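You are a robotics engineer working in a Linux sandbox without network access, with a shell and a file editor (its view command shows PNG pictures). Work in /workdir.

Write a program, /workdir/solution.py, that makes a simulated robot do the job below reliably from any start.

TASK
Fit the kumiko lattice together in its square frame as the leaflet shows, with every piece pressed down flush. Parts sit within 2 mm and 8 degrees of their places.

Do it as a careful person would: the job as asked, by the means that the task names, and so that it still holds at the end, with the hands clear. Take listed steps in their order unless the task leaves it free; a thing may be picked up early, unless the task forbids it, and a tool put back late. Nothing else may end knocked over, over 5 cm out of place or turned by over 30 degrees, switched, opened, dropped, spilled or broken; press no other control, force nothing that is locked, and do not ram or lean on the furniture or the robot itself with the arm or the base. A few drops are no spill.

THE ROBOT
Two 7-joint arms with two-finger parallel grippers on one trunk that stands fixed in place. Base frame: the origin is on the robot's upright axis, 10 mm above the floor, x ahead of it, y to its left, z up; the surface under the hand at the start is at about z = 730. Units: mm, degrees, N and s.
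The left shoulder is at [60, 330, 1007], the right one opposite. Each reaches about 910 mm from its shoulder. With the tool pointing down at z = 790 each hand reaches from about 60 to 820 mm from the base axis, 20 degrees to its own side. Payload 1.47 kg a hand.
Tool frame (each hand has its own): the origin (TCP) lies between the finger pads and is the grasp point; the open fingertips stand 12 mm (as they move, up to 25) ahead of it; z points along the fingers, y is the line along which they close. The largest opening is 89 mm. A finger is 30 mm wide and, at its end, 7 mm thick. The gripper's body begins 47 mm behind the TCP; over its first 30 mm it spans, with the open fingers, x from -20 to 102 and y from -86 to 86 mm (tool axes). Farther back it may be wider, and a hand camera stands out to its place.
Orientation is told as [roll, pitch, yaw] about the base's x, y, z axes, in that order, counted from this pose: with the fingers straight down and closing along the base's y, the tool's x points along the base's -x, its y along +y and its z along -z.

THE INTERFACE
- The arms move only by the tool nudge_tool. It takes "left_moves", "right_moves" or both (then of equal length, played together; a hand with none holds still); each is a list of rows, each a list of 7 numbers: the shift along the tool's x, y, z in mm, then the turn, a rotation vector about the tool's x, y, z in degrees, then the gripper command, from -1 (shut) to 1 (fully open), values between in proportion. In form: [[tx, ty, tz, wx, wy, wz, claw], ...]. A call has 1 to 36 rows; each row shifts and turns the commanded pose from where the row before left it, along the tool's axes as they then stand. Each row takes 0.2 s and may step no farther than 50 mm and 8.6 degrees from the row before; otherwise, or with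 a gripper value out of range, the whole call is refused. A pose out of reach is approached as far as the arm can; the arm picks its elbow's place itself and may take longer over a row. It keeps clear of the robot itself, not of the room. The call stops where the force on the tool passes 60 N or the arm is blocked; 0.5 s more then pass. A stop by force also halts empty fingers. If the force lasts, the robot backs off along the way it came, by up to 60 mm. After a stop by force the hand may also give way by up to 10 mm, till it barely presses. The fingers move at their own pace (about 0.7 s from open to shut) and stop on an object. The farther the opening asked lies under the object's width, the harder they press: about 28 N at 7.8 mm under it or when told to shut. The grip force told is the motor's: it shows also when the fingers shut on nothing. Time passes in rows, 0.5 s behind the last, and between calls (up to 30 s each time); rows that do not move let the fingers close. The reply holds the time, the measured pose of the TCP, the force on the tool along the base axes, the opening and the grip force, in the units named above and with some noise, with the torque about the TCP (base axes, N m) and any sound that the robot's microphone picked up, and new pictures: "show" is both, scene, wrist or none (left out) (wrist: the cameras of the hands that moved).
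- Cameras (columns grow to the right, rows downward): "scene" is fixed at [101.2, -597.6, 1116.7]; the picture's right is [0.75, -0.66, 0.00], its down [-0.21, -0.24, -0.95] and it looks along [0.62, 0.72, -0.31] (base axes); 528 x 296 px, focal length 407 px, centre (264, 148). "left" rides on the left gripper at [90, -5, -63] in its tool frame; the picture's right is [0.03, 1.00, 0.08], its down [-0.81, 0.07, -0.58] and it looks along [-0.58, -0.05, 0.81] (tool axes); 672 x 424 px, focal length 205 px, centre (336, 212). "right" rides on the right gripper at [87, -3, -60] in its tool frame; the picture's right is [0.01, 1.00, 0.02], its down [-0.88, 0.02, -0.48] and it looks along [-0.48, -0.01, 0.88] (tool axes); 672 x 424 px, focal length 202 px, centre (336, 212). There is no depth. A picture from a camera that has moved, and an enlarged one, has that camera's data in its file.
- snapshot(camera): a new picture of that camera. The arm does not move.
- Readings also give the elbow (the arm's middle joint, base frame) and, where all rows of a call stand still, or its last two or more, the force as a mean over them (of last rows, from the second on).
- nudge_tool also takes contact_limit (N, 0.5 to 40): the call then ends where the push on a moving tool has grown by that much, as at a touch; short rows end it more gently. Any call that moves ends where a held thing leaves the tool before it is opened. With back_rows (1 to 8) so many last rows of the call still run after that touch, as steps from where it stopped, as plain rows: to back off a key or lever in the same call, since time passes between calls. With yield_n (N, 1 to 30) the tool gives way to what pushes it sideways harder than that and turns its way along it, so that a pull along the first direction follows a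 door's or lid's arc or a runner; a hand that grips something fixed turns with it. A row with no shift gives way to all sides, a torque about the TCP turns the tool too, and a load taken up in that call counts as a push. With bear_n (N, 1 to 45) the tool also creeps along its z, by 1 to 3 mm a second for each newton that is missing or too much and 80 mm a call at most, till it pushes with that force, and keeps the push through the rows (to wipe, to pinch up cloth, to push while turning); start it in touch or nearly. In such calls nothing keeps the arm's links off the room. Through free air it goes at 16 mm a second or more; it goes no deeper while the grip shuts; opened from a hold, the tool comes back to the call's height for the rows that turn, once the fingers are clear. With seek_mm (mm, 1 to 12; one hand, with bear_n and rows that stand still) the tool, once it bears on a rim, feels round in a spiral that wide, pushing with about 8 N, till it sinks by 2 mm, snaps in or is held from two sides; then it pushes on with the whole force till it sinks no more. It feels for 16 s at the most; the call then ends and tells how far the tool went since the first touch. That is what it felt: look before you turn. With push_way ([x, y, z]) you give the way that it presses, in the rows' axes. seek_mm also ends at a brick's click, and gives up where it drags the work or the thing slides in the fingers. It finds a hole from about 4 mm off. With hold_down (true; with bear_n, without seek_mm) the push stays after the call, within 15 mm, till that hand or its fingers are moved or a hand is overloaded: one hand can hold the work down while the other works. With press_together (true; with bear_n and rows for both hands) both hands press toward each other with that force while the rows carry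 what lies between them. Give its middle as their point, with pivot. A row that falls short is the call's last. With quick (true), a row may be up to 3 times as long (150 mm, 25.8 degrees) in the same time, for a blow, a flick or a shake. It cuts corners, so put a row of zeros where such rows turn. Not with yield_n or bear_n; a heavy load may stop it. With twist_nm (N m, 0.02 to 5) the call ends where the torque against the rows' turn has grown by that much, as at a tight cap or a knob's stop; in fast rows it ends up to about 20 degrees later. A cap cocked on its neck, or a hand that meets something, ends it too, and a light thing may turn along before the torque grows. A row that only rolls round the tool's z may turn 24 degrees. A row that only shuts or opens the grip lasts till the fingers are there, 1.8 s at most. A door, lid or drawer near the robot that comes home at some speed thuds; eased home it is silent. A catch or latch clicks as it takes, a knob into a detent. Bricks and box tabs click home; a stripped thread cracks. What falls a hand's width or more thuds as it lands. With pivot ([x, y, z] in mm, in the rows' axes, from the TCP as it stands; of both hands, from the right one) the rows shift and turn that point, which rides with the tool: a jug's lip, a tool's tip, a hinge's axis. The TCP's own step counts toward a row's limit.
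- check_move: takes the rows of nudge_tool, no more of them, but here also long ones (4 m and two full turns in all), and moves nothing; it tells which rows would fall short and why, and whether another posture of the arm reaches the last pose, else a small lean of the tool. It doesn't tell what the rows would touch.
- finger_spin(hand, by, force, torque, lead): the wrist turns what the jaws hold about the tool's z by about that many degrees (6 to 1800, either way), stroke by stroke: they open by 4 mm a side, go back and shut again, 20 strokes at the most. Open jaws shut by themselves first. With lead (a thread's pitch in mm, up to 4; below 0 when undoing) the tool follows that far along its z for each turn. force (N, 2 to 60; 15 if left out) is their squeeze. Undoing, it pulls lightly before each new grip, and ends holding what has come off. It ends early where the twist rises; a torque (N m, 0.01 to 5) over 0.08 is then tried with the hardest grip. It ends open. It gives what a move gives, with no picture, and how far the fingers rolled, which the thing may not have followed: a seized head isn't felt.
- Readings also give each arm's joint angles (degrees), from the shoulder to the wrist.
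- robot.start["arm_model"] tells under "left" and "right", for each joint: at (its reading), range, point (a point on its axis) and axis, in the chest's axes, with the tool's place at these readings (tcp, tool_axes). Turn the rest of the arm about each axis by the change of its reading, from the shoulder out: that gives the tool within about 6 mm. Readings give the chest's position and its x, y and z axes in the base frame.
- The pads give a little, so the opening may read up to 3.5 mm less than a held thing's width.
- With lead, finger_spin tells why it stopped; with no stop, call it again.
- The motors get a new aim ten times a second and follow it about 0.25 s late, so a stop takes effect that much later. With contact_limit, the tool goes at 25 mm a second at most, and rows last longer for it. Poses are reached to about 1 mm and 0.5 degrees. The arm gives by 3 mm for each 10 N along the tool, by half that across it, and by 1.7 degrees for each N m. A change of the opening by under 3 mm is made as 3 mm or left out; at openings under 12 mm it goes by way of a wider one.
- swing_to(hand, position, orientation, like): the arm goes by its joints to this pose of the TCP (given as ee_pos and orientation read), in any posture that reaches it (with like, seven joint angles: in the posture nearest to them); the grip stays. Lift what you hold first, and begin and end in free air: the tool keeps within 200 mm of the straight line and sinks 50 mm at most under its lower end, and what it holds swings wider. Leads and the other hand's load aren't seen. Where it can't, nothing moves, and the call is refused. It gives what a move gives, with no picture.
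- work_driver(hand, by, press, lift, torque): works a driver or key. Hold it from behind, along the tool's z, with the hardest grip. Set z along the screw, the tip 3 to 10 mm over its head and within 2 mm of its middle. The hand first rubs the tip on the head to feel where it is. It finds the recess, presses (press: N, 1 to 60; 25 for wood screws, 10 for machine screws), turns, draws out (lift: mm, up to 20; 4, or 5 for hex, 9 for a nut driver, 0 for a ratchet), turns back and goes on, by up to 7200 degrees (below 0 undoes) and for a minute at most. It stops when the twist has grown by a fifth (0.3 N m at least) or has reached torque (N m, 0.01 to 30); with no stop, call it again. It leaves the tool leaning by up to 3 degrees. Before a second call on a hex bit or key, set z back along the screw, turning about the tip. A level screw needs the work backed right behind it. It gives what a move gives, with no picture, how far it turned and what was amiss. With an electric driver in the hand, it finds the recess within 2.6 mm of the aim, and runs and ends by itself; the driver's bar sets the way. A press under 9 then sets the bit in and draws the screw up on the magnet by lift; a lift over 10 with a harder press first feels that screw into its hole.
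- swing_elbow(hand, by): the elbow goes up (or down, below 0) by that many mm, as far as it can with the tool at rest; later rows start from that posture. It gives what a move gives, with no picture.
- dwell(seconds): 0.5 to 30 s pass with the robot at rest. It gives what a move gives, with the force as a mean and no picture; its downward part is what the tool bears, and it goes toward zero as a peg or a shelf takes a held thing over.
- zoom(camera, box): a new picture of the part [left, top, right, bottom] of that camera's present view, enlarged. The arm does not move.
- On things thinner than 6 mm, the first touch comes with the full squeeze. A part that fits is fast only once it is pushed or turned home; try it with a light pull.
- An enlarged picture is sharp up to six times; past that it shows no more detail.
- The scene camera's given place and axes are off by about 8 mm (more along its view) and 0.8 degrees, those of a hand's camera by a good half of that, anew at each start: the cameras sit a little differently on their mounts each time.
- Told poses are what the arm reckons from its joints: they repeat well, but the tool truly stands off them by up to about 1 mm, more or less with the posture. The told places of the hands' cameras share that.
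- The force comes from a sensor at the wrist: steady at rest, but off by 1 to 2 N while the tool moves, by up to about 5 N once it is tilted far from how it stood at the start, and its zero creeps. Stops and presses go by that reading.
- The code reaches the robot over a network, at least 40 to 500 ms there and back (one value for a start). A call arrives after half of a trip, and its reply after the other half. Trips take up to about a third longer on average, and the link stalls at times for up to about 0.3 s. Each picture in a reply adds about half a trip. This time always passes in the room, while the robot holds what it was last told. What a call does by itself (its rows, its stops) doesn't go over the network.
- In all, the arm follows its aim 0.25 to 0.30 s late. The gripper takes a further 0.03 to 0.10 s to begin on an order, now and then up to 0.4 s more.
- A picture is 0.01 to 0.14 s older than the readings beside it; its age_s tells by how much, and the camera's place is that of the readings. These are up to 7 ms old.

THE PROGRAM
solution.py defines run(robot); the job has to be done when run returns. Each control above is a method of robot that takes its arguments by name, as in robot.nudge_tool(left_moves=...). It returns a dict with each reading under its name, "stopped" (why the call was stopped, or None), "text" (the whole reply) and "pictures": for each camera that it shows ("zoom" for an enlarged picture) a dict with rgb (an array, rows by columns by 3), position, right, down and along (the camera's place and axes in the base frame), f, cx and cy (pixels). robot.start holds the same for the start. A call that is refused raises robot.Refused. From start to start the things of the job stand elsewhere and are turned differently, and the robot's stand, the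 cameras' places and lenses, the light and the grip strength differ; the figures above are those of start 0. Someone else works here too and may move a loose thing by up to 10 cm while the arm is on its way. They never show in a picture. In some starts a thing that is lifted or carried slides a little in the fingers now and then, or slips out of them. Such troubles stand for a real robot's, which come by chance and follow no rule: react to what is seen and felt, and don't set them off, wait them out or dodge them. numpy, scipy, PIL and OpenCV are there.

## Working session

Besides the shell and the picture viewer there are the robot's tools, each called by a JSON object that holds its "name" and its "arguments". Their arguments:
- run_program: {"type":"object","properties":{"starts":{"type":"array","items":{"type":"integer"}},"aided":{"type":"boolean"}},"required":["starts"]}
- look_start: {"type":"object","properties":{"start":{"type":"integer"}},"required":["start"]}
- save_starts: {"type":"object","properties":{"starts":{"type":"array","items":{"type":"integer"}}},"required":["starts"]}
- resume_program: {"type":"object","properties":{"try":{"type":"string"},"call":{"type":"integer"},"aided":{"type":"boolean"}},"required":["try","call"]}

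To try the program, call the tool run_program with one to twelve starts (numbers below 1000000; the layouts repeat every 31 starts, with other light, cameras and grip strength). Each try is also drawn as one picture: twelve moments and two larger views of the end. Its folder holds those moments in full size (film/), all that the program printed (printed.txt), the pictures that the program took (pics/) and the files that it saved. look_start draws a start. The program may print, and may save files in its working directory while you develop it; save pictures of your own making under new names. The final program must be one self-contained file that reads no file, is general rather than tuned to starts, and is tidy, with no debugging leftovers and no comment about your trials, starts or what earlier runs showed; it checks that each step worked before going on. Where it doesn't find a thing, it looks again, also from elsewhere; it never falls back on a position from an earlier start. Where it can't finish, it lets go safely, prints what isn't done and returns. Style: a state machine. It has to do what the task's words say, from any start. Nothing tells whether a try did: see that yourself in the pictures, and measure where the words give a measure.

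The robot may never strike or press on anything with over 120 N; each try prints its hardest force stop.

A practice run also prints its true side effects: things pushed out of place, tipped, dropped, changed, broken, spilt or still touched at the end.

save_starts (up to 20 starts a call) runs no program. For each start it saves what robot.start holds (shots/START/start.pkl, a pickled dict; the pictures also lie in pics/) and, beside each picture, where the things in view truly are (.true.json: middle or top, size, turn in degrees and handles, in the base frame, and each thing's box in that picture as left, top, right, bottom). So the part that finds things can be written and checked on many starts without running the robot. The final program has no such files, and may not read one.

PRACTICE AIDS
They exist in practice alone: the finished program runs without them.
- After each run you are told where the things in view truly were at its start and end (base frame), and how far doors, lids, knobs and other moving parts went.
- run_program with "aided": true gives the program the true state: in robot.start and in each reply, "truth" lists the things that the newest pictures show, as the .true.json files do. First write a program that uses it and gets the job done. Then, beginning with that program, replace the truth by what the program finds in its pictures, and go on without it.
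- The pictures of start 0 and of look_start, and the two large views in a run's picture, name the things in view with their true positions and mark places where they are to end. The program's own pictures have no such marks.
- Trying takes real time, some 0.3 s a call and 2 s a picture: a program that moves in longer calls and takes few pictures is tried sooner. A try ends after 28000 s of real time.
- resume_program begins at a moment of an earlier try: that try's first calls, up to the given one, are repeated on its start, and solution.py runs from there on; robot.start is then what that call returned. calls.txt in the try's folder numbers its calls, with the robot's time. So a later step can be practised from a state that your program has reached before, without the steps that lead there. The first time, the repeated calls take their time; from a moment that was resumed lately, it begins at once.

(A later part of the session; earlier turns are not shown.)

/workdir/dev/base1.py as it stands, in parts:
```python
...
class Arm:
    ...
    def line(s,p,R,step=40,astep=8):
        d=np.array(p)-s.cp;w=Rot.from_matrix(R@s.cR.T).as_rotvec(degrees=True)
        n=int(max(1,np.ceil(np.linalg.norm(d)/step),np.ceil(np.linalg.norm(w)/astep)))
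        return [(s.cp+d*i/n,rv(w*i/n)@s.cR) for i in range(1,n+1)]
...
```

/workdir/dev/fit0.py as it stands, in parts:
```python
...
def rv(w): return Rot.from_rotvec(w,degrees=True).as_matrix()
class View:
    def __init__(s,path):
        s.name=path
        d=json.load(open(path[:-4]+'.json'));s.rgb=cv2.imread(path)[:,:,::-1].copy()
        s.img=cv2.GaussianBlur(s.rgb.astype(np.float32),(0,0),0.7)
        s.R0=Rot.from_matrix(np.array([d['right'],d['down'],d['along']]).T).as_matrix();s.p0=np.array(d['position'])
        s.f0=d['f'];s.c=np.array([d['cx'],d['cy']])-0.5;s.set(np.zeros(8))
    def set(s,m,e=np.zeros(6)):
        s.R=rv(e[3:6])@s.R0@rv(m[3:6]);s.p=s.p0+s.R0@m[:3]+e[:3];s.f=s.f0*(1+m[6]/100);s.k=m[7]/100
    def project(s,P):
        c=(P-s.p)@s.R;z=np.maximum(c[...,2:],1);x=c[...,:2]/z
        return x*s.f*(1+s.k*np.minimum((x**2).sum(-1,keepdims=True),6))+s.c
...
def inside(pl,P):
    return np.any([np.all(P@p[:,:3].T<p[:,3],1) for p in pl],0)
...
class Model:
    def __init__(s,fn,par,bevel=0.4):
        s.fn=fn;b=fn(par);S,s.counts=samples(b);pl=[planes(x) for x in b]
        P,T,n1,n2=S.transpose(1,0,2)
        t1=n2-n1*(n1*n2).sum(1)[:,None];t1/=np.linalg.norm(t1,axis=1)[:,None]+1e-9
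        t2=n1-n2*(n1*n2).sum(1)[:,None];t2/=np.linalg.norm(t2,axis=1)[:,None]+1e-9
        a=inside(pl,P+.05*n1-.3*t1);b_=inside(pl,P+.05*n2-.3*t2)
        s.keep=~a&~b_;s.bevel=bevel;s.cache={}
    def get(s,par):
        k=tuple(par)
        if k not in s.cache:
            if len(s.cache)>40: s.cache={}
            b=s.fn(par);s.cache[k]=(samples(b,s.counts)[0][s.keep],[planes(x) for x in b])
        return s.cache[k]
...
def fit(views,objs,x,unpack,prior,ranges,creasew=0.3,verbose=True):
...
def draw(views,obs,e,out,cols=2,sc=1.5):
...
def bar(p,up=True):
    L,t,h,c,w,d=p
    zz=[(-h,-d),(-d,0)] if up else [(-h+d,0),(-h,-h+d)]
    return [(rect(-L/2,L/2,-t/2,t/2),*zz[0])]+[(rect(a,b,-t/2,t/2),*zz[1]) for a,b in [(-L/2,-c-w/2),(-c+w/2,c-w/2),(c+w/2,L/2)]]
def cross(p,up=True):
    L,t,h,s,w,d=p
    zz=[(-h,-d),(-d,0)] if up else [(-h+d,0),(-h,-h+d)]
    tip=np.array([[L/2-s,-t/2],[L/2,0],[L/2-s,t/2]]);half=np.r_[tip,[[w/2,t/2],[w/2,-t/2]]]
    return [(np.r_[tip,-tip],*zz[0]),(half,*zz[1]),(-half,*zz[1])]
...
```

View /workdir/view/a.png

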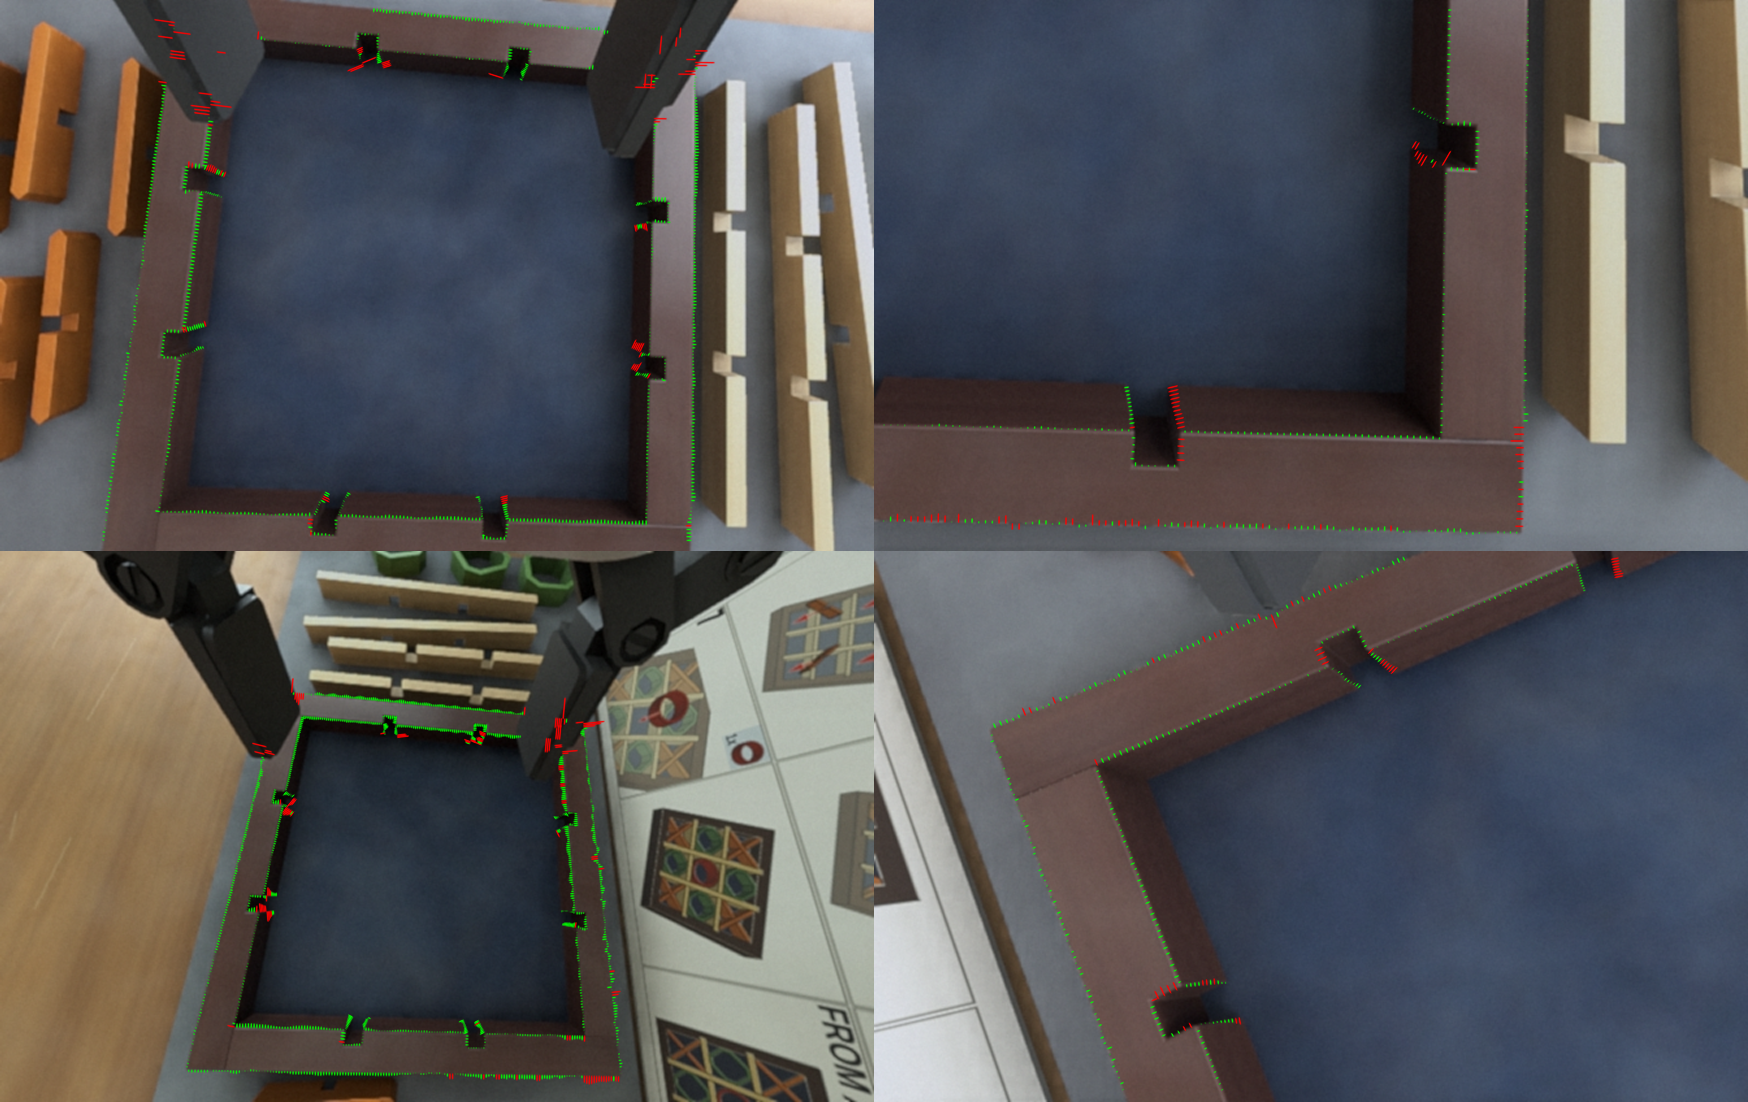

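```bash
cd /workdir/dev && cat > t2.py <<'EOF'
from fit0 import *
import pickle
x1=pickle.load(open('x1.pkl','rb'))
fs=sorted(glob.glob('/workdir/runs/006_start0/pics/*.png'))[3:45]
fs+=[f for f in sorted(glob.glob('/workdir/runs/004_start0/pics/*.png'))[3:16]]
V=[View(f) for f in fs]
grp=[];last=None;g=-1
for v in V:
    if last is None or np.linalg.norm(v.p0-last)>3: g+=1
    last=v.p0;grp.append(g)
G=g+1
fp=[123,102.7,35.7,10.,110.2,19.3,31];bp=[219,9.65,19.3,35.7,10,9.7];dp=[30.5,9,24.5,6.5,19.3]
up=lambda p:bar(p,True);dn=lambda p:bar(p,False)
Ms=[Model(frame,fp),Model(up,bp),Model(up,bp),Model(dn,bp),Model(dn,bp),Model(diamond,dp),Model(diamond,dp)]
poses=[[692,75,0],[692,227,0],[702,268,1],[676,297,6],[678,347,0],[641,412,-115],[730,405,-17]]
def unpack(x):
    for v,g in zip(V,grp): v.set(x[:8],x[51+6*g:57+6*g])
    pars=[x[8:15]]+[x[15:21]]*4+[x[21:26]]*2
    return [(rv([0,0,x[32+3*i]]),np.r_[x[30+3*i:32+3*i],x[26 if i==0 else 27]],pars[i],x[28 if i==0 else 29]) for i in range(7)]
x=np.r_[x1[:8],fp,bp,dp,770,758.3,.4,.4,np.ravel(poses),np.zeros(6*G)]
x[2]=5
Z=1e-6
pr=[5]*3+[.6]*3+[Z,Z]+[Z]*18+[2,2,Z,Z]+[3]*21+[Z]*6*G
W=[v for v in V if v.f<400]
x,obs,e,sd=fit(W,Ms,x,unpack,pr,[4,3,2,1.5]);print(x[:8],x[26:28])
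pr[51:]=([.3]*3+[.08]*3)*G
x,obs,e,sd=fit(V,Ms,x,unpack,pr,[1.5,1])
pr[8:26]=[1]*18;pr[28]=pr[29]=.3
x,obs,e,sd=fit(V,Ms,x,unpack,pr,[1.5,1,.7,.5])
print(x[:8]);print('frame',x[8:15]);print('bar',x[15:21]);print('dia',x[21:26]);print(x[26:30]);print(x[30:51].reshape(-1,3));print(x[51:].reshape(-1,6));print(sd[:30])
draw([V[31],V[35],V[41],V[51]],obs,e,'/workdir/view/a.png',2,1.3)
EOF
time python3 t2.py
```

```text
n 45184 med 0.6891707212944932 inl 0.5052673512747875
[-2.977 -1.549  9.435  0.321 -0.436  0.213  0.     0.   ] [769.944 754.985]
n 62956 med 0.5230667685037134 inl 0.5967024588601563
n 65945 med 0.2913252219436251 inl 0.8227158996133141
[-3.158 -1.146  8.908  0.402 -0.374  0.239  0.     0.   ]
frame [123.086 102.841  35.78   10.031 110.323  19.3    26.979]
bar [219.421   9.808  18.961  35.832  10.435   9.914]
dia [30.565  8.542 25.26   6.338 18.808]
[770.085 758.43    0.091   0.116]
[[ 692.391   75.89    -0.096]
 [ 692.694  228.567   -0.075]
 [ 702.491  269.447    1.401]
 [ 676.722  298.579    5.71 ]
 [ 678.838  345.878   -1.321]
 [ 641.226  413.202 -114.72 ]
 [ 728.076  400.617  -14.556]]
[[-0.067  0.107 -0.338 -0.034  0.152 -0.05 ]
 [ 0.14  -0.024 -0.217  0.032  0.182 -0.051]
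 [-0.012  0.128  0.324 -0.112  0.122 -0.054]
 [-0.057  0.211 -0.221 -0.011  0.124 -0.032]
 [ 0.236 -0.017  0.075 -0.048  0.128  0.032]
 [ 0.011 -0.197  0.498 -0.044  0.059  0.009]
 [-0.111 -0.03  -0.318 -0.046  0.133  0.001]
 [ 0.017 -0.113 -0.215 -0.071  0.142  0.023]
 [-0.076  0.096  0.257 -0.085  0.027 -0.058]
 [ 0.291  0.088 -0.308 -0.068  0.133  0.02 ]
 [-0.123  0.15   0.03  -0.062  0.05  -0.   ]
 [-0.085 -0.229  0.227 -0.075  0.089 -0.036]
 [-0.112 -0.106  0.125 -0.043  0.07   0.093]]
[0.102 0.216 0.487 0.024 0.029 0.042 0.    0.    0.094 0.082 0.037 0.066 0.102 1.    0.104 0.171 0.028 0.06  0.039 0.068 0.057 0.047 0.051 0.052 0.06  0.098 0.5   0.5   0.11  0.066]
real	0m47.239s
user	0m48.167s
sys	0m1.350s
```

View /workdir/view/a.png

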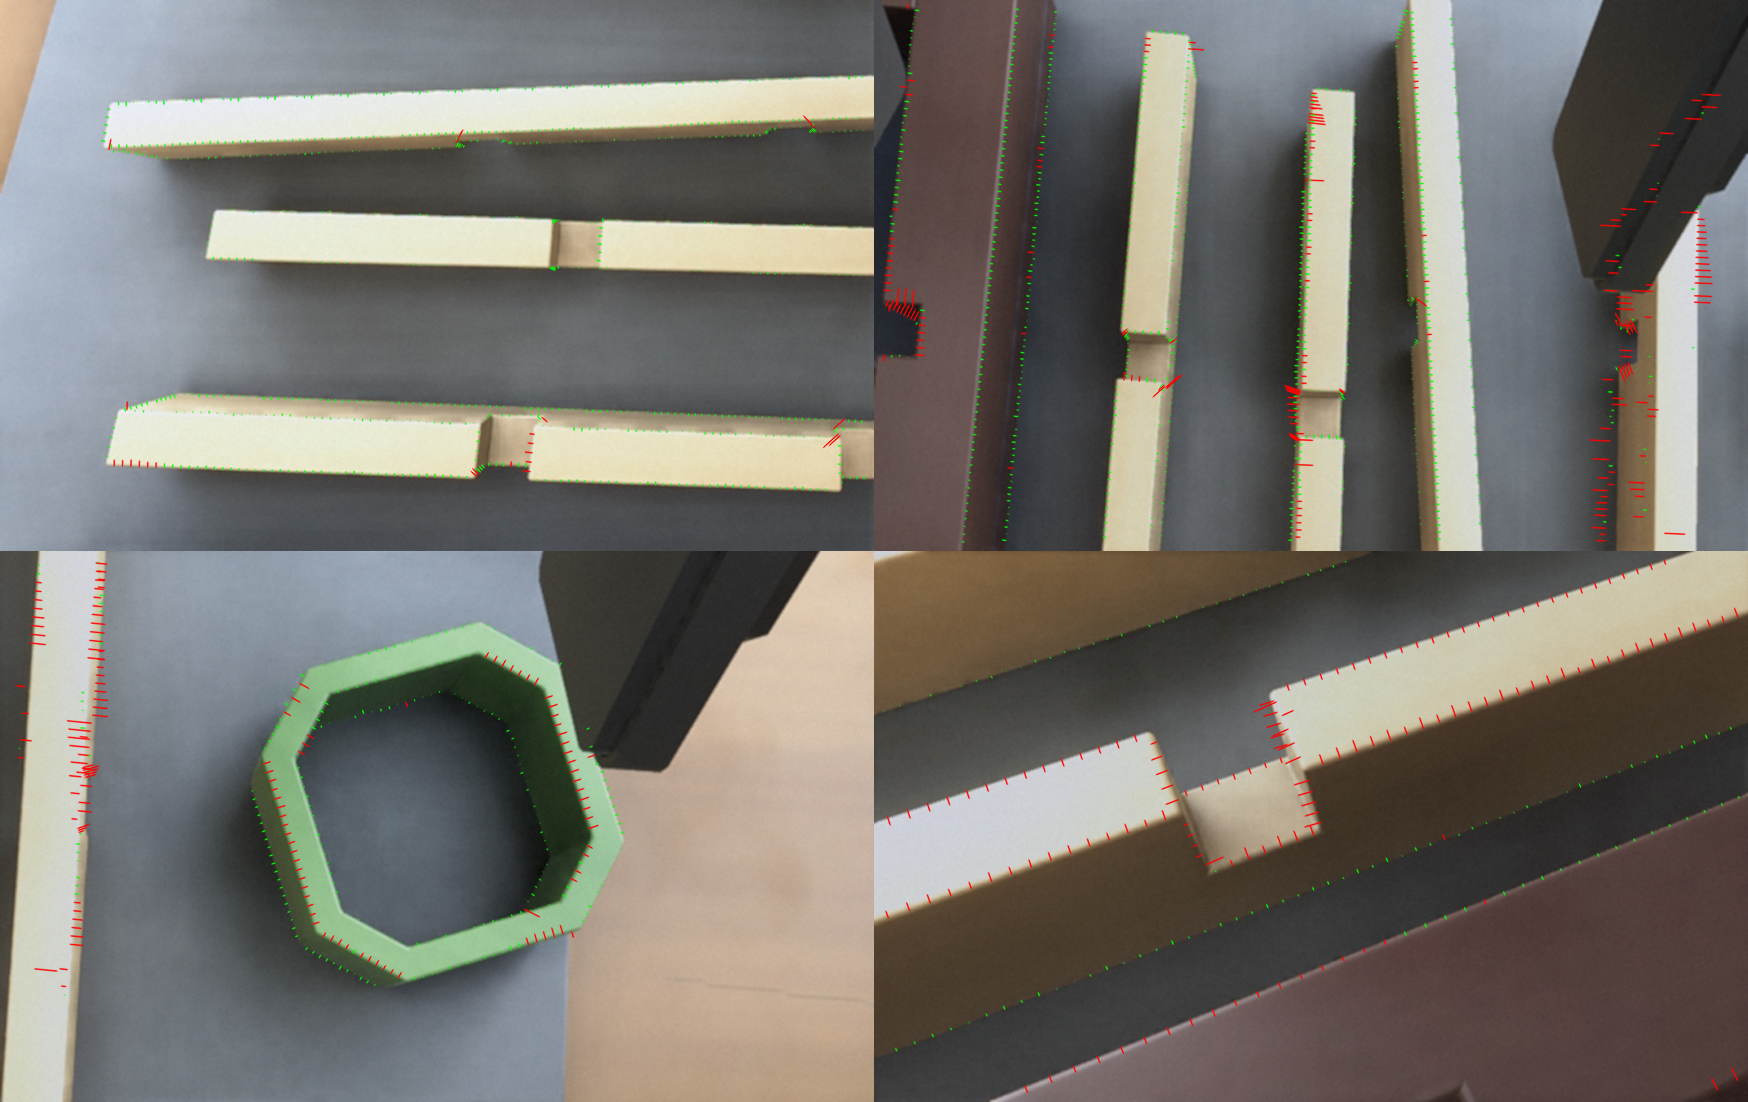

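```bash
cd /workdir/dev && python3 - <<'EOF'
import re
s=open('fit0.py').read()
s=s.replace("s.img=cv2.GaussianBlur(s.rgb.astype(np.float32),(0,0),0.7)","s.img=cv2.GaussianBlur((s.rgb.astype(np.float32)/128)**GAM*128/GAM,(0,0),0.7)")
s=s.replace("class View:","import os\nGAM=float(os.environ.get('GAM',1))\nclass View:")
s=s.replace("s.keep=~a&~b_;","s.keep=~a&(~b_|((n2[:,2]<-.5)&inside(pl,P+.3*n1+.3*n2)));")
open('fit0.py','w').write(s)
s=open('t2.py').read()
s=s.replace("poses=[[692,75,0],[692,227,0],[702,268,1],[676,297,6],[678,347,0],[641,412,-115],[730,405,-17]]","poses=[[692.4,75.9,-.1],[692.7,228.5,0],[702.5,269.4,1.4],[676.7,298.6,5.7],[678.5,348.6,0],[641.2,413.2,-114.7],[730.5,406.5,-17]]")
s=s.replace("x[2]=5","x[:6]=[-3.158,-1.146,8.908,0.402,-0.374,0.239]").replace("x,obs,e,sd=fit(W,Ms,x,unpack,pr,[4,3,2,1.5]);print(x[:8],x[26:28])","").replace(";print(x[51:].reshape(-1,6));print(sd[:30])","").replace("print(x[30:51].reshape(-1,3))","")
s=s.replace("[1.5,1,.7,.5]","[3,2,1,.7,.5]")
s=s.replace("draw(","pr[:8]=[Z]*8;pr[8]=Z\nx,obs,e,sd=fit([v for v in V if v.f>500],Ms,x,unpack,pr,[.5,.5]);print('frame',x[8:15]);print('bar',x[15:21]);print('dia',x[21:26]);print(x[26:30])\ndraw(")
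open('t2.py','w').write(s)
EOF
(GAM=1 python3 t2.py > /tmp/o1 &  GAM=2.2 python3 t2.py > /tmp/o2; wait); cat /tmp/o1 /tmp/o2
cat > t3.py <<'EOF'
from fit0 import *
fs=sorted(glob.glob('/workdir/runs/004_start0/pics/*.png'))[-6:]
V=[View(f) for f in fs]
cp=[86,7.3,19,3.6,8,9.7];rp=[30.5,24,19]
fp=[123.09,102.84,35.8,10.1,110.3,19.3,31]
up=lambda p:cross(p,True);dn=lambda p:cross(p,False)
Ms=[Model(up,cp)]*4+[Model(dn,cp)]*4+[Model(ring,rp),Model(frame,fp)]
v=V[4];d=v.R@np.r_[(np.array([672-314,424-(1457-1272)])-v.c)/v.f,1];P=v.p+d*(758-v.p[2])/d[2];print(P)
poses=[[724,-92,3],[747,-117,0],[794,-249,1],[741,-203,40],[640,-72,3],[626,-115,1],[642,-142,4],[628,-197,169],[P[0],P[1],0],[692,75,0]]
def unpack(x):
    for i,v in enumerate(V): v.set(x[:8],x[49+6*(i//2):55+6*(i//2)])
    pars=[x[8:14]]*8+[x[14:17],fp]
    return [(rv([0,0,x[21+3*i]]),np.r_[x[19+3*i:21+3*i],x[17]+(i==9)*11.6],pars[i],x[18]) for i in range(10)]
x=np.r_[np.zeros(8),cp,rp,758.3,.15,np.ravel(poses),np.zeros(18)]
Z=1e-6
pr=[5]*3+[.6]*3+[Z,Z]+[Z]*9+[Z,Z]+[.5]*24+[5,5,Z]+[.5]*3+[Z]*18
x,obs,e,sd=fit(V[::2],Ms,x,unpack,pr,[6,6,5,4,4,3,3,2,1.5]);print(x[:8])
pr[49:]=([.3]*3+[.08]*3)*3;pr[8:17]=[1]*9;pr[17]=1
x,obs,e,sd=fit(V,Ms,x,unpack,pr,[1.5,1.5,1,.7,.5])
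print(x[:8]);print('cross',x[8:14]);print('ring',x[14:17],x[17:19]);print(x[19:49].reshape(-1,3).T)
draw([V[1],V[2],V[3],V[5]],obs,e,'/workdir/view/a.png',2,1.3)
EOF
GAM=1 python3 t3.py; GAM=2.2 python3 t3.py
```

```text
n 76756 med 0.35645943652088957 inl 0.7977877950909376
n 76932 med 0.25450307307146525 inl 0.8923464878074143
[-3.158 -1.086  8.795  0.405 -0.366  0.214  0.     0.   ]
frame [122.903 102.626  35.793  10.144 110.108  18.474  26.979]
bar [219.17    9.771  18.936  35.792  10.426   9.833]
dia [30.569  8.558 25.219  6.306 18.758]
[770.415 758.745   0.183   0.107]
n 23160 med 0.20769606104474322 inl 0.8934369602763386
frame [122.903 102.829  35.867  10.337 110.328  18.484  26.79 ]
bar [219.236   9.765  19.071  35.797  10.35    9.852]
dia [30.605  8.562 25.261  6.306 18.93 ]
[770.247 758.737  -0.038   0.319]
n 66289 med 0.2014994675147033 inl 0.8575178385554164
n 66681 med 0.1551159460761843 inl 0.8985918027624061
[-3.148 -1.204  9.008  0.41  -0.366  0.24   0.     0.   ]
frame [122.925 102.819  35.784  10.42  110.306  18.813  27.193]
bar [219.353   9.623  19.032  35.829  10.338   9.81 ]
dia [30.558  8.531 25.323  6.356 19.194]
[770.158 758.476   0.246   0.236]
n 20011 med 0.15513626789324028 inl 0.8839638198990555
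frame [122.925 102.942  35.868  10.606 110.47   18.708  26.621]
bar [219.347   9.622  19.129  35.826  10.313   9.821]
dia [30.545  8.544 25.374  6.353 19.159]
[770.026 758.503   0.091   0.342]
[ 648.948 -249.131  758.   ]
n 5191 med 0.780107731231706 inl 0.46908110190714697
[-1.759 -1.562 -0.609  0.055  0.134  0.401  0.     0.   ]
n 6129 med 0.6938368076188792 inl 0.5026921194322075
[-1.6   -1.649 -0.629  0.035  0.121  0.45   0.     0.   ]
cross [85.771  7.707 18.473  4.089  8.294  9.71 ]
ring [30.168 23.785 18.892] [758.307   0.15 ]
[[ 724.12   747.096  793.971  740.955  639.958  626.139  641.818  628.096  647.062  692.414]
 [ -92.547 -116.624 -248.704 -202.714  -71.968 -115.343 -142.082 -196.621 -251.417   75.119]
 [   3.041    0.054    0.961   40.229    2.769    1.348    3.988  168.685    0.       0.253]]
[ 648.948 -249.131  758.   ]
n 3881 med 0.7177759965182471 inl 0.48982221077042
[-1.706 -1.853 -0.787  0.044  0.092  0.429  0.     0.   ]
n 4761 med 0.6110071128253464 inl 0.5318210459987398
[-1.344 -1.797 -0.633  0.025  0.052  0.504  0.     0.   ]
cross [85.672  7.658 18.443  3.842  8.172  9.12 ]
ring [30.079 23.864 18.97 ] [758.309   0.15 ]
[[ 724.029  747.008  794.01   740.923  640.05   626.481  641.68   628.215  646.758  692.055]
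 [ -92.504 -116.649 -248.668 -202.591  -71.938 -115.254 -141.949 -196.479 -251.327   74.915]
 [   2.939   -0.016    1.045   40.154    2.671    1.321    3.943  168.579    0.       0.342]]
```

View /workdir/view/a.png

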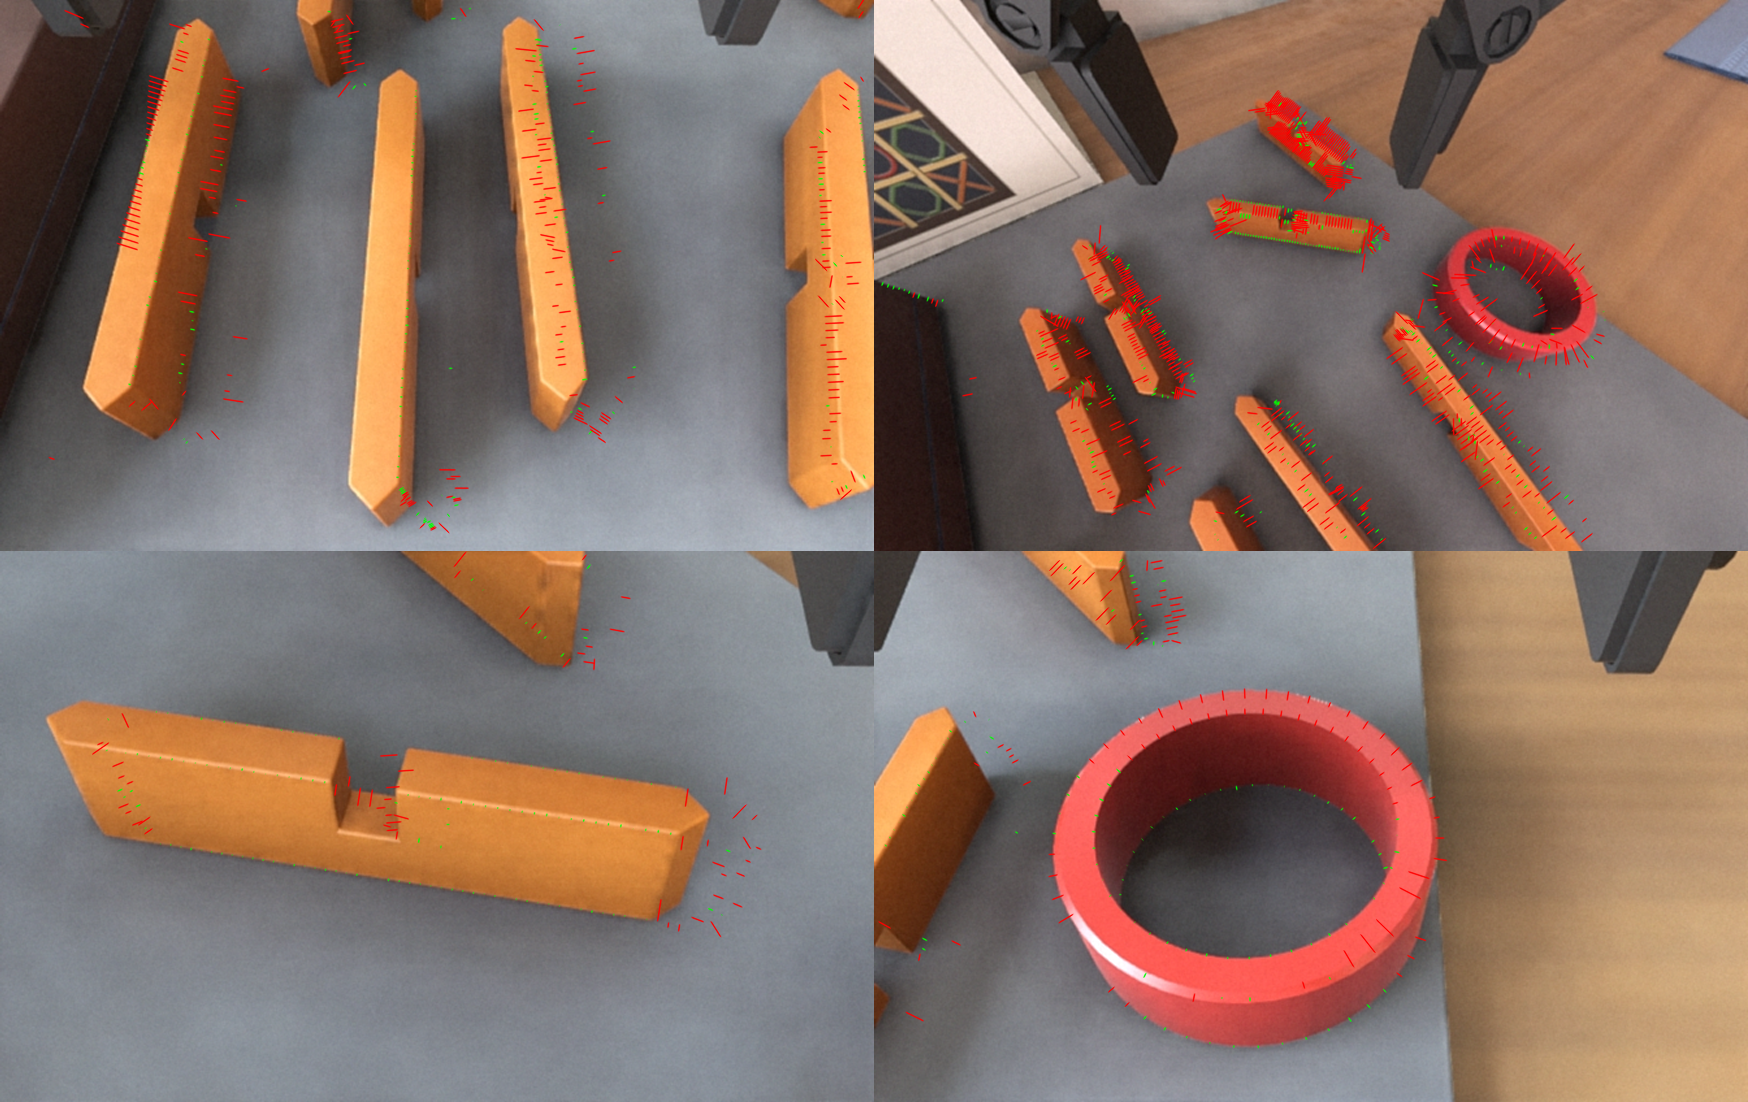

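```bash
cd /workdir/dev && sed -i 's/^Z=1e-6/Z=1e-6;x[0]=-7;x[44]-=7/' t3.py && GAM=2.2 python3 t3.py
cat > t4.py <<'EOF'
from fit0 import *
R0=np.diag([-1.,1,-1])
def rpy(r,p,y): return Rot.from_euler('xyz',[r,p,y],degrees=True).as_matrix()@R0
m=np.array([-3.148,-1.204,9.008,0.41,-0.366,0.24,0,0])
R=rpy(-.1,-.3,-.1);p=np.array([660.3,411.85,799.8])
ims=[]
for f,op in [('026_zoom',0),('029_zoom',20.1),('028_left',20.1),('022_left',88.8)]:
    v=View(f'/workdir/runs/004_start0/pics/{f}.png');v.set(m)
    print((v.p-p)@R,(v.p0-p)@R)
    big=f.endswith('left');sc=4 if big else 10
    ys,zs=np.meshgrid((np.arange(800)-400)/sc,30+(np.arange(600)-600)/sc)
    P=np.stack([15+0*ys,ys,zs],-1)@R.T+p;uv=v.project(P).astype(np.float32)
    im=cv2.remap(v.rgb[:,:,::-1],uv[...,0],uv[...,1],cv2.INTER_LINEAR);im=(255*(im/255)**.6).astype(np.uint8)
    for z in range(-100,30,10): 
        r=int(600+(z-30)*sc);cv2.line(im,(0,r),(800,r),(0,0,255),1);cv2.putText(im,str(z),(0,r-2),0,.5,(0,0,255))
    for y in range(-100,100,10): c=400+y*sc;cv2.line(im,(c,0),(c,600),(255,0,0),1);cv2.putText(im,str(y),(c,595),0,.4,(255,0,0))
    ims.append(im if not big else im[200:])
cv2.imwrite('/workdir/view/b.png',np.vstack([np.hstack(ims[:2]),np.hstack(ims[2:])]))
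EOF
python3 t4.py
```

```text
[ 648.948 -249.131  758.   ]
n 5516 med 0.18943501397118812 inl 0.821972443799855
[-8.636 -3.155 -1.213  0.037  0.045  0.59   0.     0.   ]
n 6923 med 0.17727304312406364 inl 0.8344648273869709
[-8.751 -3.051 -1.296  0.072  0.09   0.579  0.     0.   ]
cross [85.74   7.346 19.063  3.577  8.262  9.794]
ring [29.77  23.944 19.238] [758.293   0.15 ]
[[ 724.082  746.847  794.047  740.432  639.898  625.843  641.899  628.402  645.489  692.132]
 [ -92.468 -116.721 -248.859 -202.864  -71.727 -115.14  -141.812 -196.654 -258.795   74.988]
 [   2.828   -0.187    0.663   40.149    2.633    1.285    3.901  168.487    0.      -0.194]]
[ 84.704  -7.575 -55.308] [ 89.064  -3.916 -63.06 ]
[ 84.704  -7.575 -55.308] [ 89.064  -3.916 -63.06 ]
[ 84.704  -7.575 -55.308] [ 89.064  -3.916 -63.06 ]
[ 84.9    -7.674 -55.41 ] [ 89.264  -4.017 -63.161]
```

View /workdir/view/b.png

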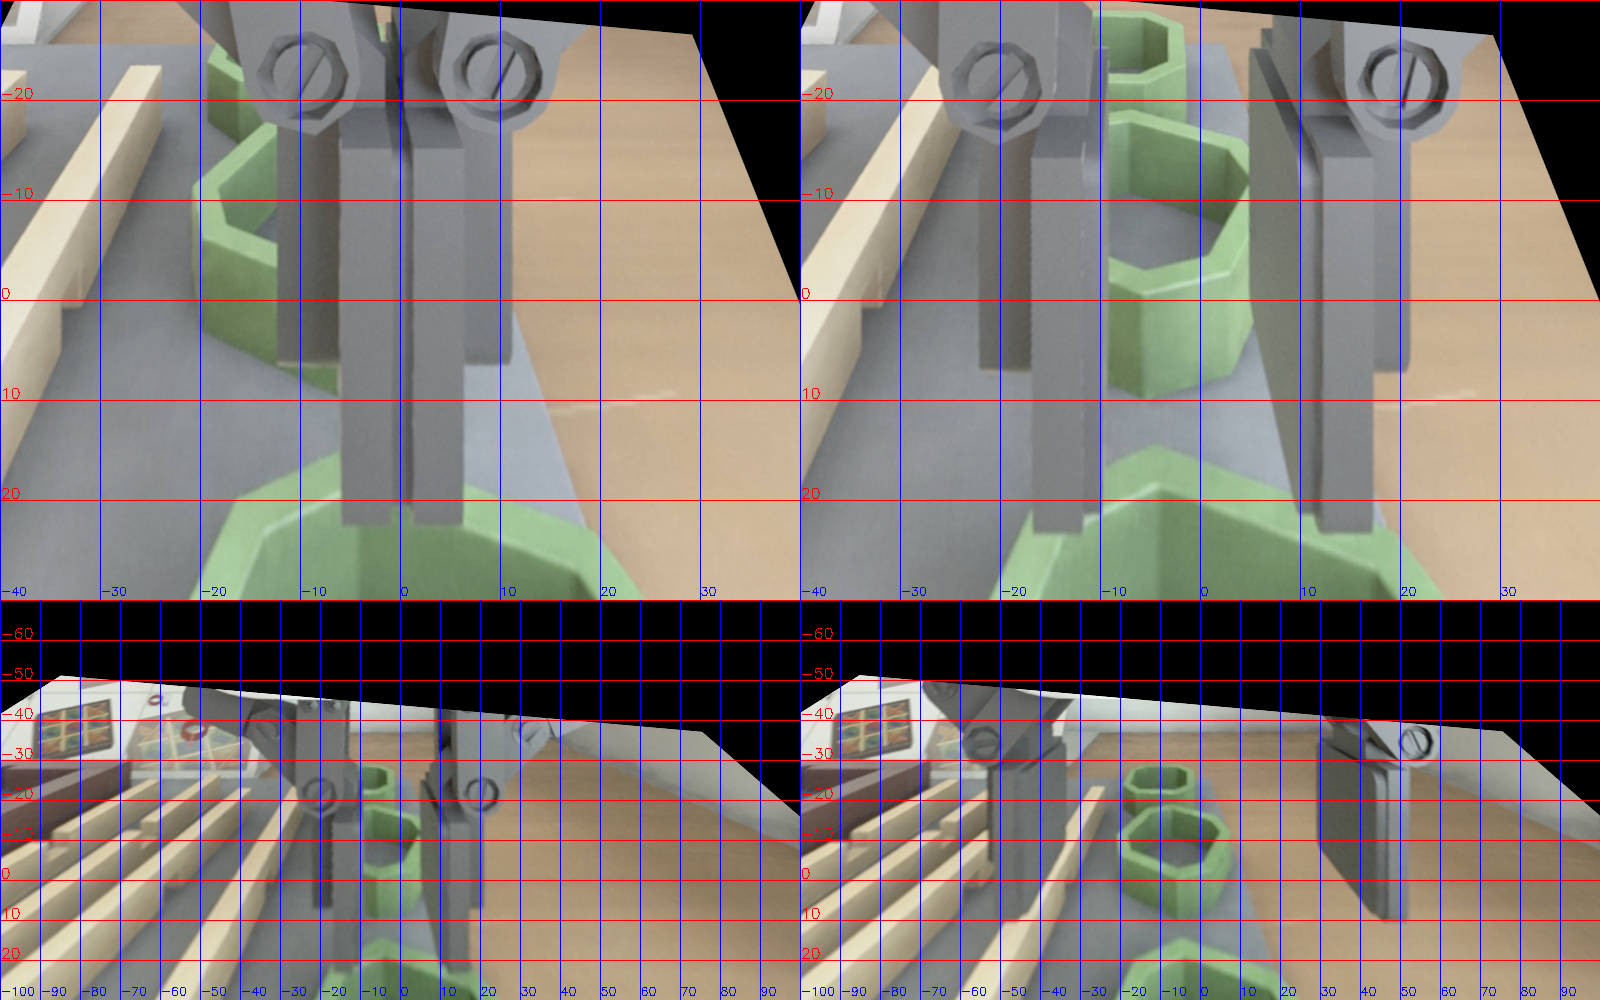

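```bash
cd /workdir/dev && cat > t5.py <<'EOF'
from fit0 import *
ims=[]
for s in range(12):
    v=View(f'/workdir/shots/{s}/pics/000_left.png')
    t=json.load(open(f'/workdir/shots/{s}/pics/000_left.true.json'))['things'][0]
    z=t['foot_top_z'][0]-9
    xs,ys=np.meshgrid(1150-np.arange(400)*2.5,900-np.arange(600)*2.5,indexing='ij')
    uv=v.project(np.stack([xs,ys,0*xs+z],-1)).astype(np.float32)
    im=cv2.remap(v.rgb[:,:,::-1],uv[...,0],uv[...,1],cv2.INTER_LINEAR)
    for x in range(200,1200,100): r=int((1150-x)/2.5);cv2.line(im,(0,r),(8,r),(0,0,255));cv2.putText(im,str(x),(8,r+3),0,.35,(0,0,255))
    for y in range(-500,900,100): 
        c=int((900-y)/2.5);cv2.putText(im,str(y),(c-10,395),0,.35,(0,0,255))
        for x in range(200,1200,100): cv2.circle(im,(c,int((1150-x)/2.5)),1,(0,255,255),-1)
    cv2.putText(im,str(s),(560,20),0,.7,(0,255,0));ims.append(im)
cv2.imwrite('/workdir/view/a.png',np.vstack([np.hstack(ims[i:i+3]) for i in range(0,12,3)]))
EOF
python3 t5.py
```

```text
(no output)
```

View /workdir/view/a.png

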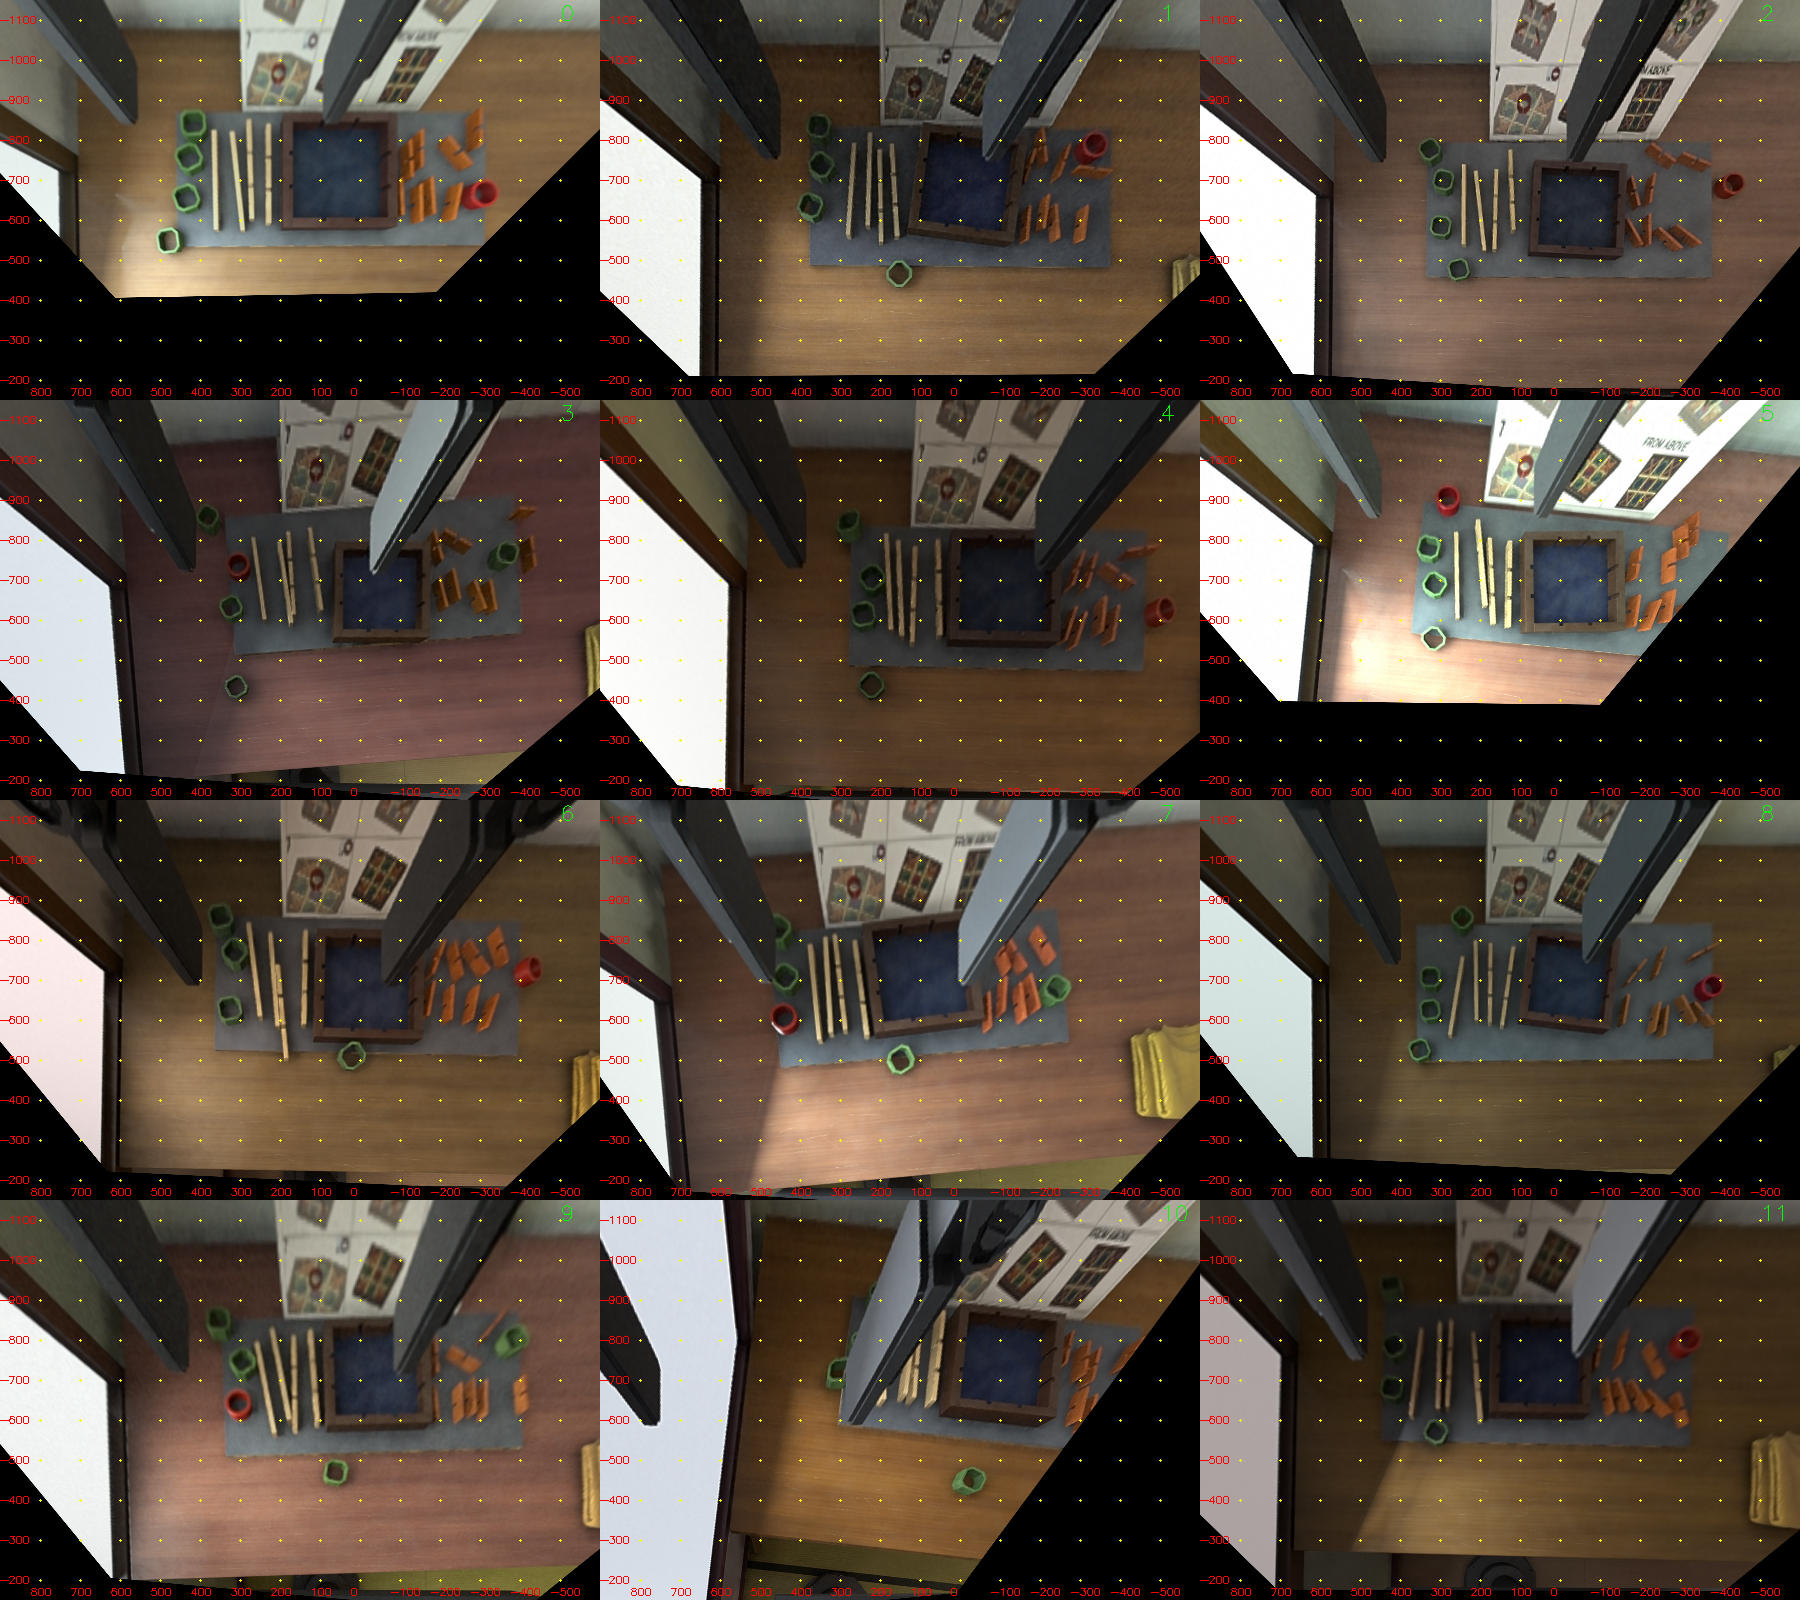

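{"name": "save_starts", "arguments": {"starts": [31,62,34,65,41,72]}}

```text
shots/31: start.pkl, pics/000_scene.true.json, pics/000_right.true.json, pics/000_left.true.json
shots/62: start.pkl, pics/000_scene.true.json, pics/000_right.true.json, pics/000_left.true.json
shots/34: start.pkl, pics/000_scene.true.json, pics/000_right.true.json, pics/000_left.true.json
shots/65: start.pkl, pics/000_scene.true.json, pics/000_right.true.json, pics/000_left.true.json
shots/41: start.pkl, pics/000_scene.true.json, pics/000_right.true.json, pics/000_left.true.json
shots/72: start.pkl, pics/000_scene.true.json, pics/000_right.true.json, pics/000_left.true.json
```

```bash
cd /workdir && python3 - <<'EOF'
import json,pickle
for s in [0,31,62,3,34,65,10,41,72]:
    d=json.load(open(f'/workdir/shots/{s}/pics/000_scene.true.json'))['things']
    st=pickle.load(open(f'shots/{s}/start.pkl','rb'))
    print(s,d[0]['size'][0],d[0]['foot_top_z'],st['left_ee_pos'],st['left_elbow'],' '.join('%d,%d/%d/%d'%(*t['centre'][:2],t['yaw'],t['tilt']) for t in d))
EOF
```

```text
0 246.0 [739.0, 770.0] [564.8, 283.5, 1008.0] [198.9, 497.0, 1210.0] 692,75/-90/0 692,227/0/0 702,268/1/0 676,297/6/180 678,347/0/180 724,-92/3/0 747,-117/0/0 794,-249/-179/0 741,-203/40/0 640,-72/3/180 626,-115/1/180 642,-142/4/180 628,-197/169/180 546,455/50/11 641,412/-115/0 730,405/-17/0
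31 246.0 [739.0, 770.0] [475.7, 242.6, 1005.8] [82.1, 402.1, 1295.0] 692,75/-90/0 692,227/0/0 702,268/1/0 676,297/6/180 678,347/0/180 724,-92/3/0 747,-117/0/0 794,-249/-179/0 741,-203/40/0 640,-72/3/180 626,-115/1/180 642,-142/4/180 628,-197/169/180 546,455/50/11 641,412/-115/0 730,405/-17/0
62 246.0 [739.0, 770.0] [319.2, 635.1, 1033.7] [30.9, 320.9, 1302.8] 692,75/-90/0 692,228/0/0 702,269/1/0 676,298/6/180 678,347/1/180 724,-92/3/0 747,-116/0/0 794,-248/-179/0 741,-202/40/0 640,-71/3/180 626,-115/1/180 642,-142/4/180 629,-196/169/180 546,455/50/11 641,412/-115/0 730,405/-17/0
3 214.0 [757.0, 784.0] [419.3, 196.1, 1049.2] [63.1, 432.1, 1287.1] 641,-27/-90/0 697,122/9/0 686,179/4/0 666,193/-171/180 673,254/-172/180 756,-162/16/0 772,-208/60/0 842,-371/-71/12 752,-397/-171/0 646,-175/-164/180 665,-206/-166/180 641,-261/-158/180 641,-291/-169/180 425,308/166/0 607,319/-15/0 738,-323/-149/0
34 214.0 [757.0, 784.0] [368.7, 133.0, 1086.5] [20.9, 379.0, 1298.1] 641,-27/-90/0 697,123/9/0 686,180/5/0 666,193/-171/180 673,254/-172/180 756,-162/16/0 772,-208/60/0 842,-370/-71/12 752,-397/-171/0 646,-175/-164/180 665,-206/-166/180 641,-261/-158/180 641,-291/-169/180 425,308/166/0 607,319/-15/0 738,-323/-149/0
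65 214.0 [757.0, 784.0] [429.5, 172.3, 1019.4] [75.1, 408.0, 1294.0] 641,-27/-90/0 697,122/9/0 686,179/4/0 666,193/-171/180 673,254/-172/180 756,-162/16/0 772,-208/60/0 842,-371/-71/12 752,-397/-171/0 646,-175/-164/180 665,-206/-166/180 641,-261/-158/180 641,-291/-169/180 425,308/166/0 607,319/-15/0 738,-323/-149/0
10 246.0 [739.0, 770.0] [296.0, 504.9, 1085.1] [-9.9, 214.0, 1272.0] 715,-76/-97/0 741,73/-7/0 750,123/-5/0 757,139/172/180 746,204/179/180 759,-240/-14/0 735,-282/-9/0 718,-304/-15/0 749,-397/-33/0 658,-204/179/180 624,-271/165/180 606,-291/162/180 617,-359/-173/180 447,-16/-162/0 713,307/-145/12 774,253/-37/0
41 246.0 [739.0, 770.0] [295.4, 505.2, 996.9] [-31.8, 233.9, 1273.1] 715,-76/-97/0 741,73/-7/0 750,123/-5/0 757,139/172/180 746,204/179/180 759,-240/-14/0 735,-282/-9/0 718,-304/-15/0 749,-397/-33/0 658,-204/179/180 624,-271/165/180 606,-291/162/180 617,-359/-173/180 447,-16/-162/0 713,307/-145/12 774,253/-37/0
72 246.0 [739.0, 770.0] [295.8, 505.1, 1021.9] [-19.0, 215.8, 1271.2] 715,-76/-97/0 741,73/-7/0 750,123/-5/0 757,139/172/180 746,204/179/180 759,-240/-14/0 735,-282/-9/0 718,-304/-15/0 749,-397/-33/0 658,-204/179/180 624,-271/165/180 606,-291/162/180 617,-359/-173/180 447,-16/-162/0 713,307/-145/12 774,253/-37/0
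```

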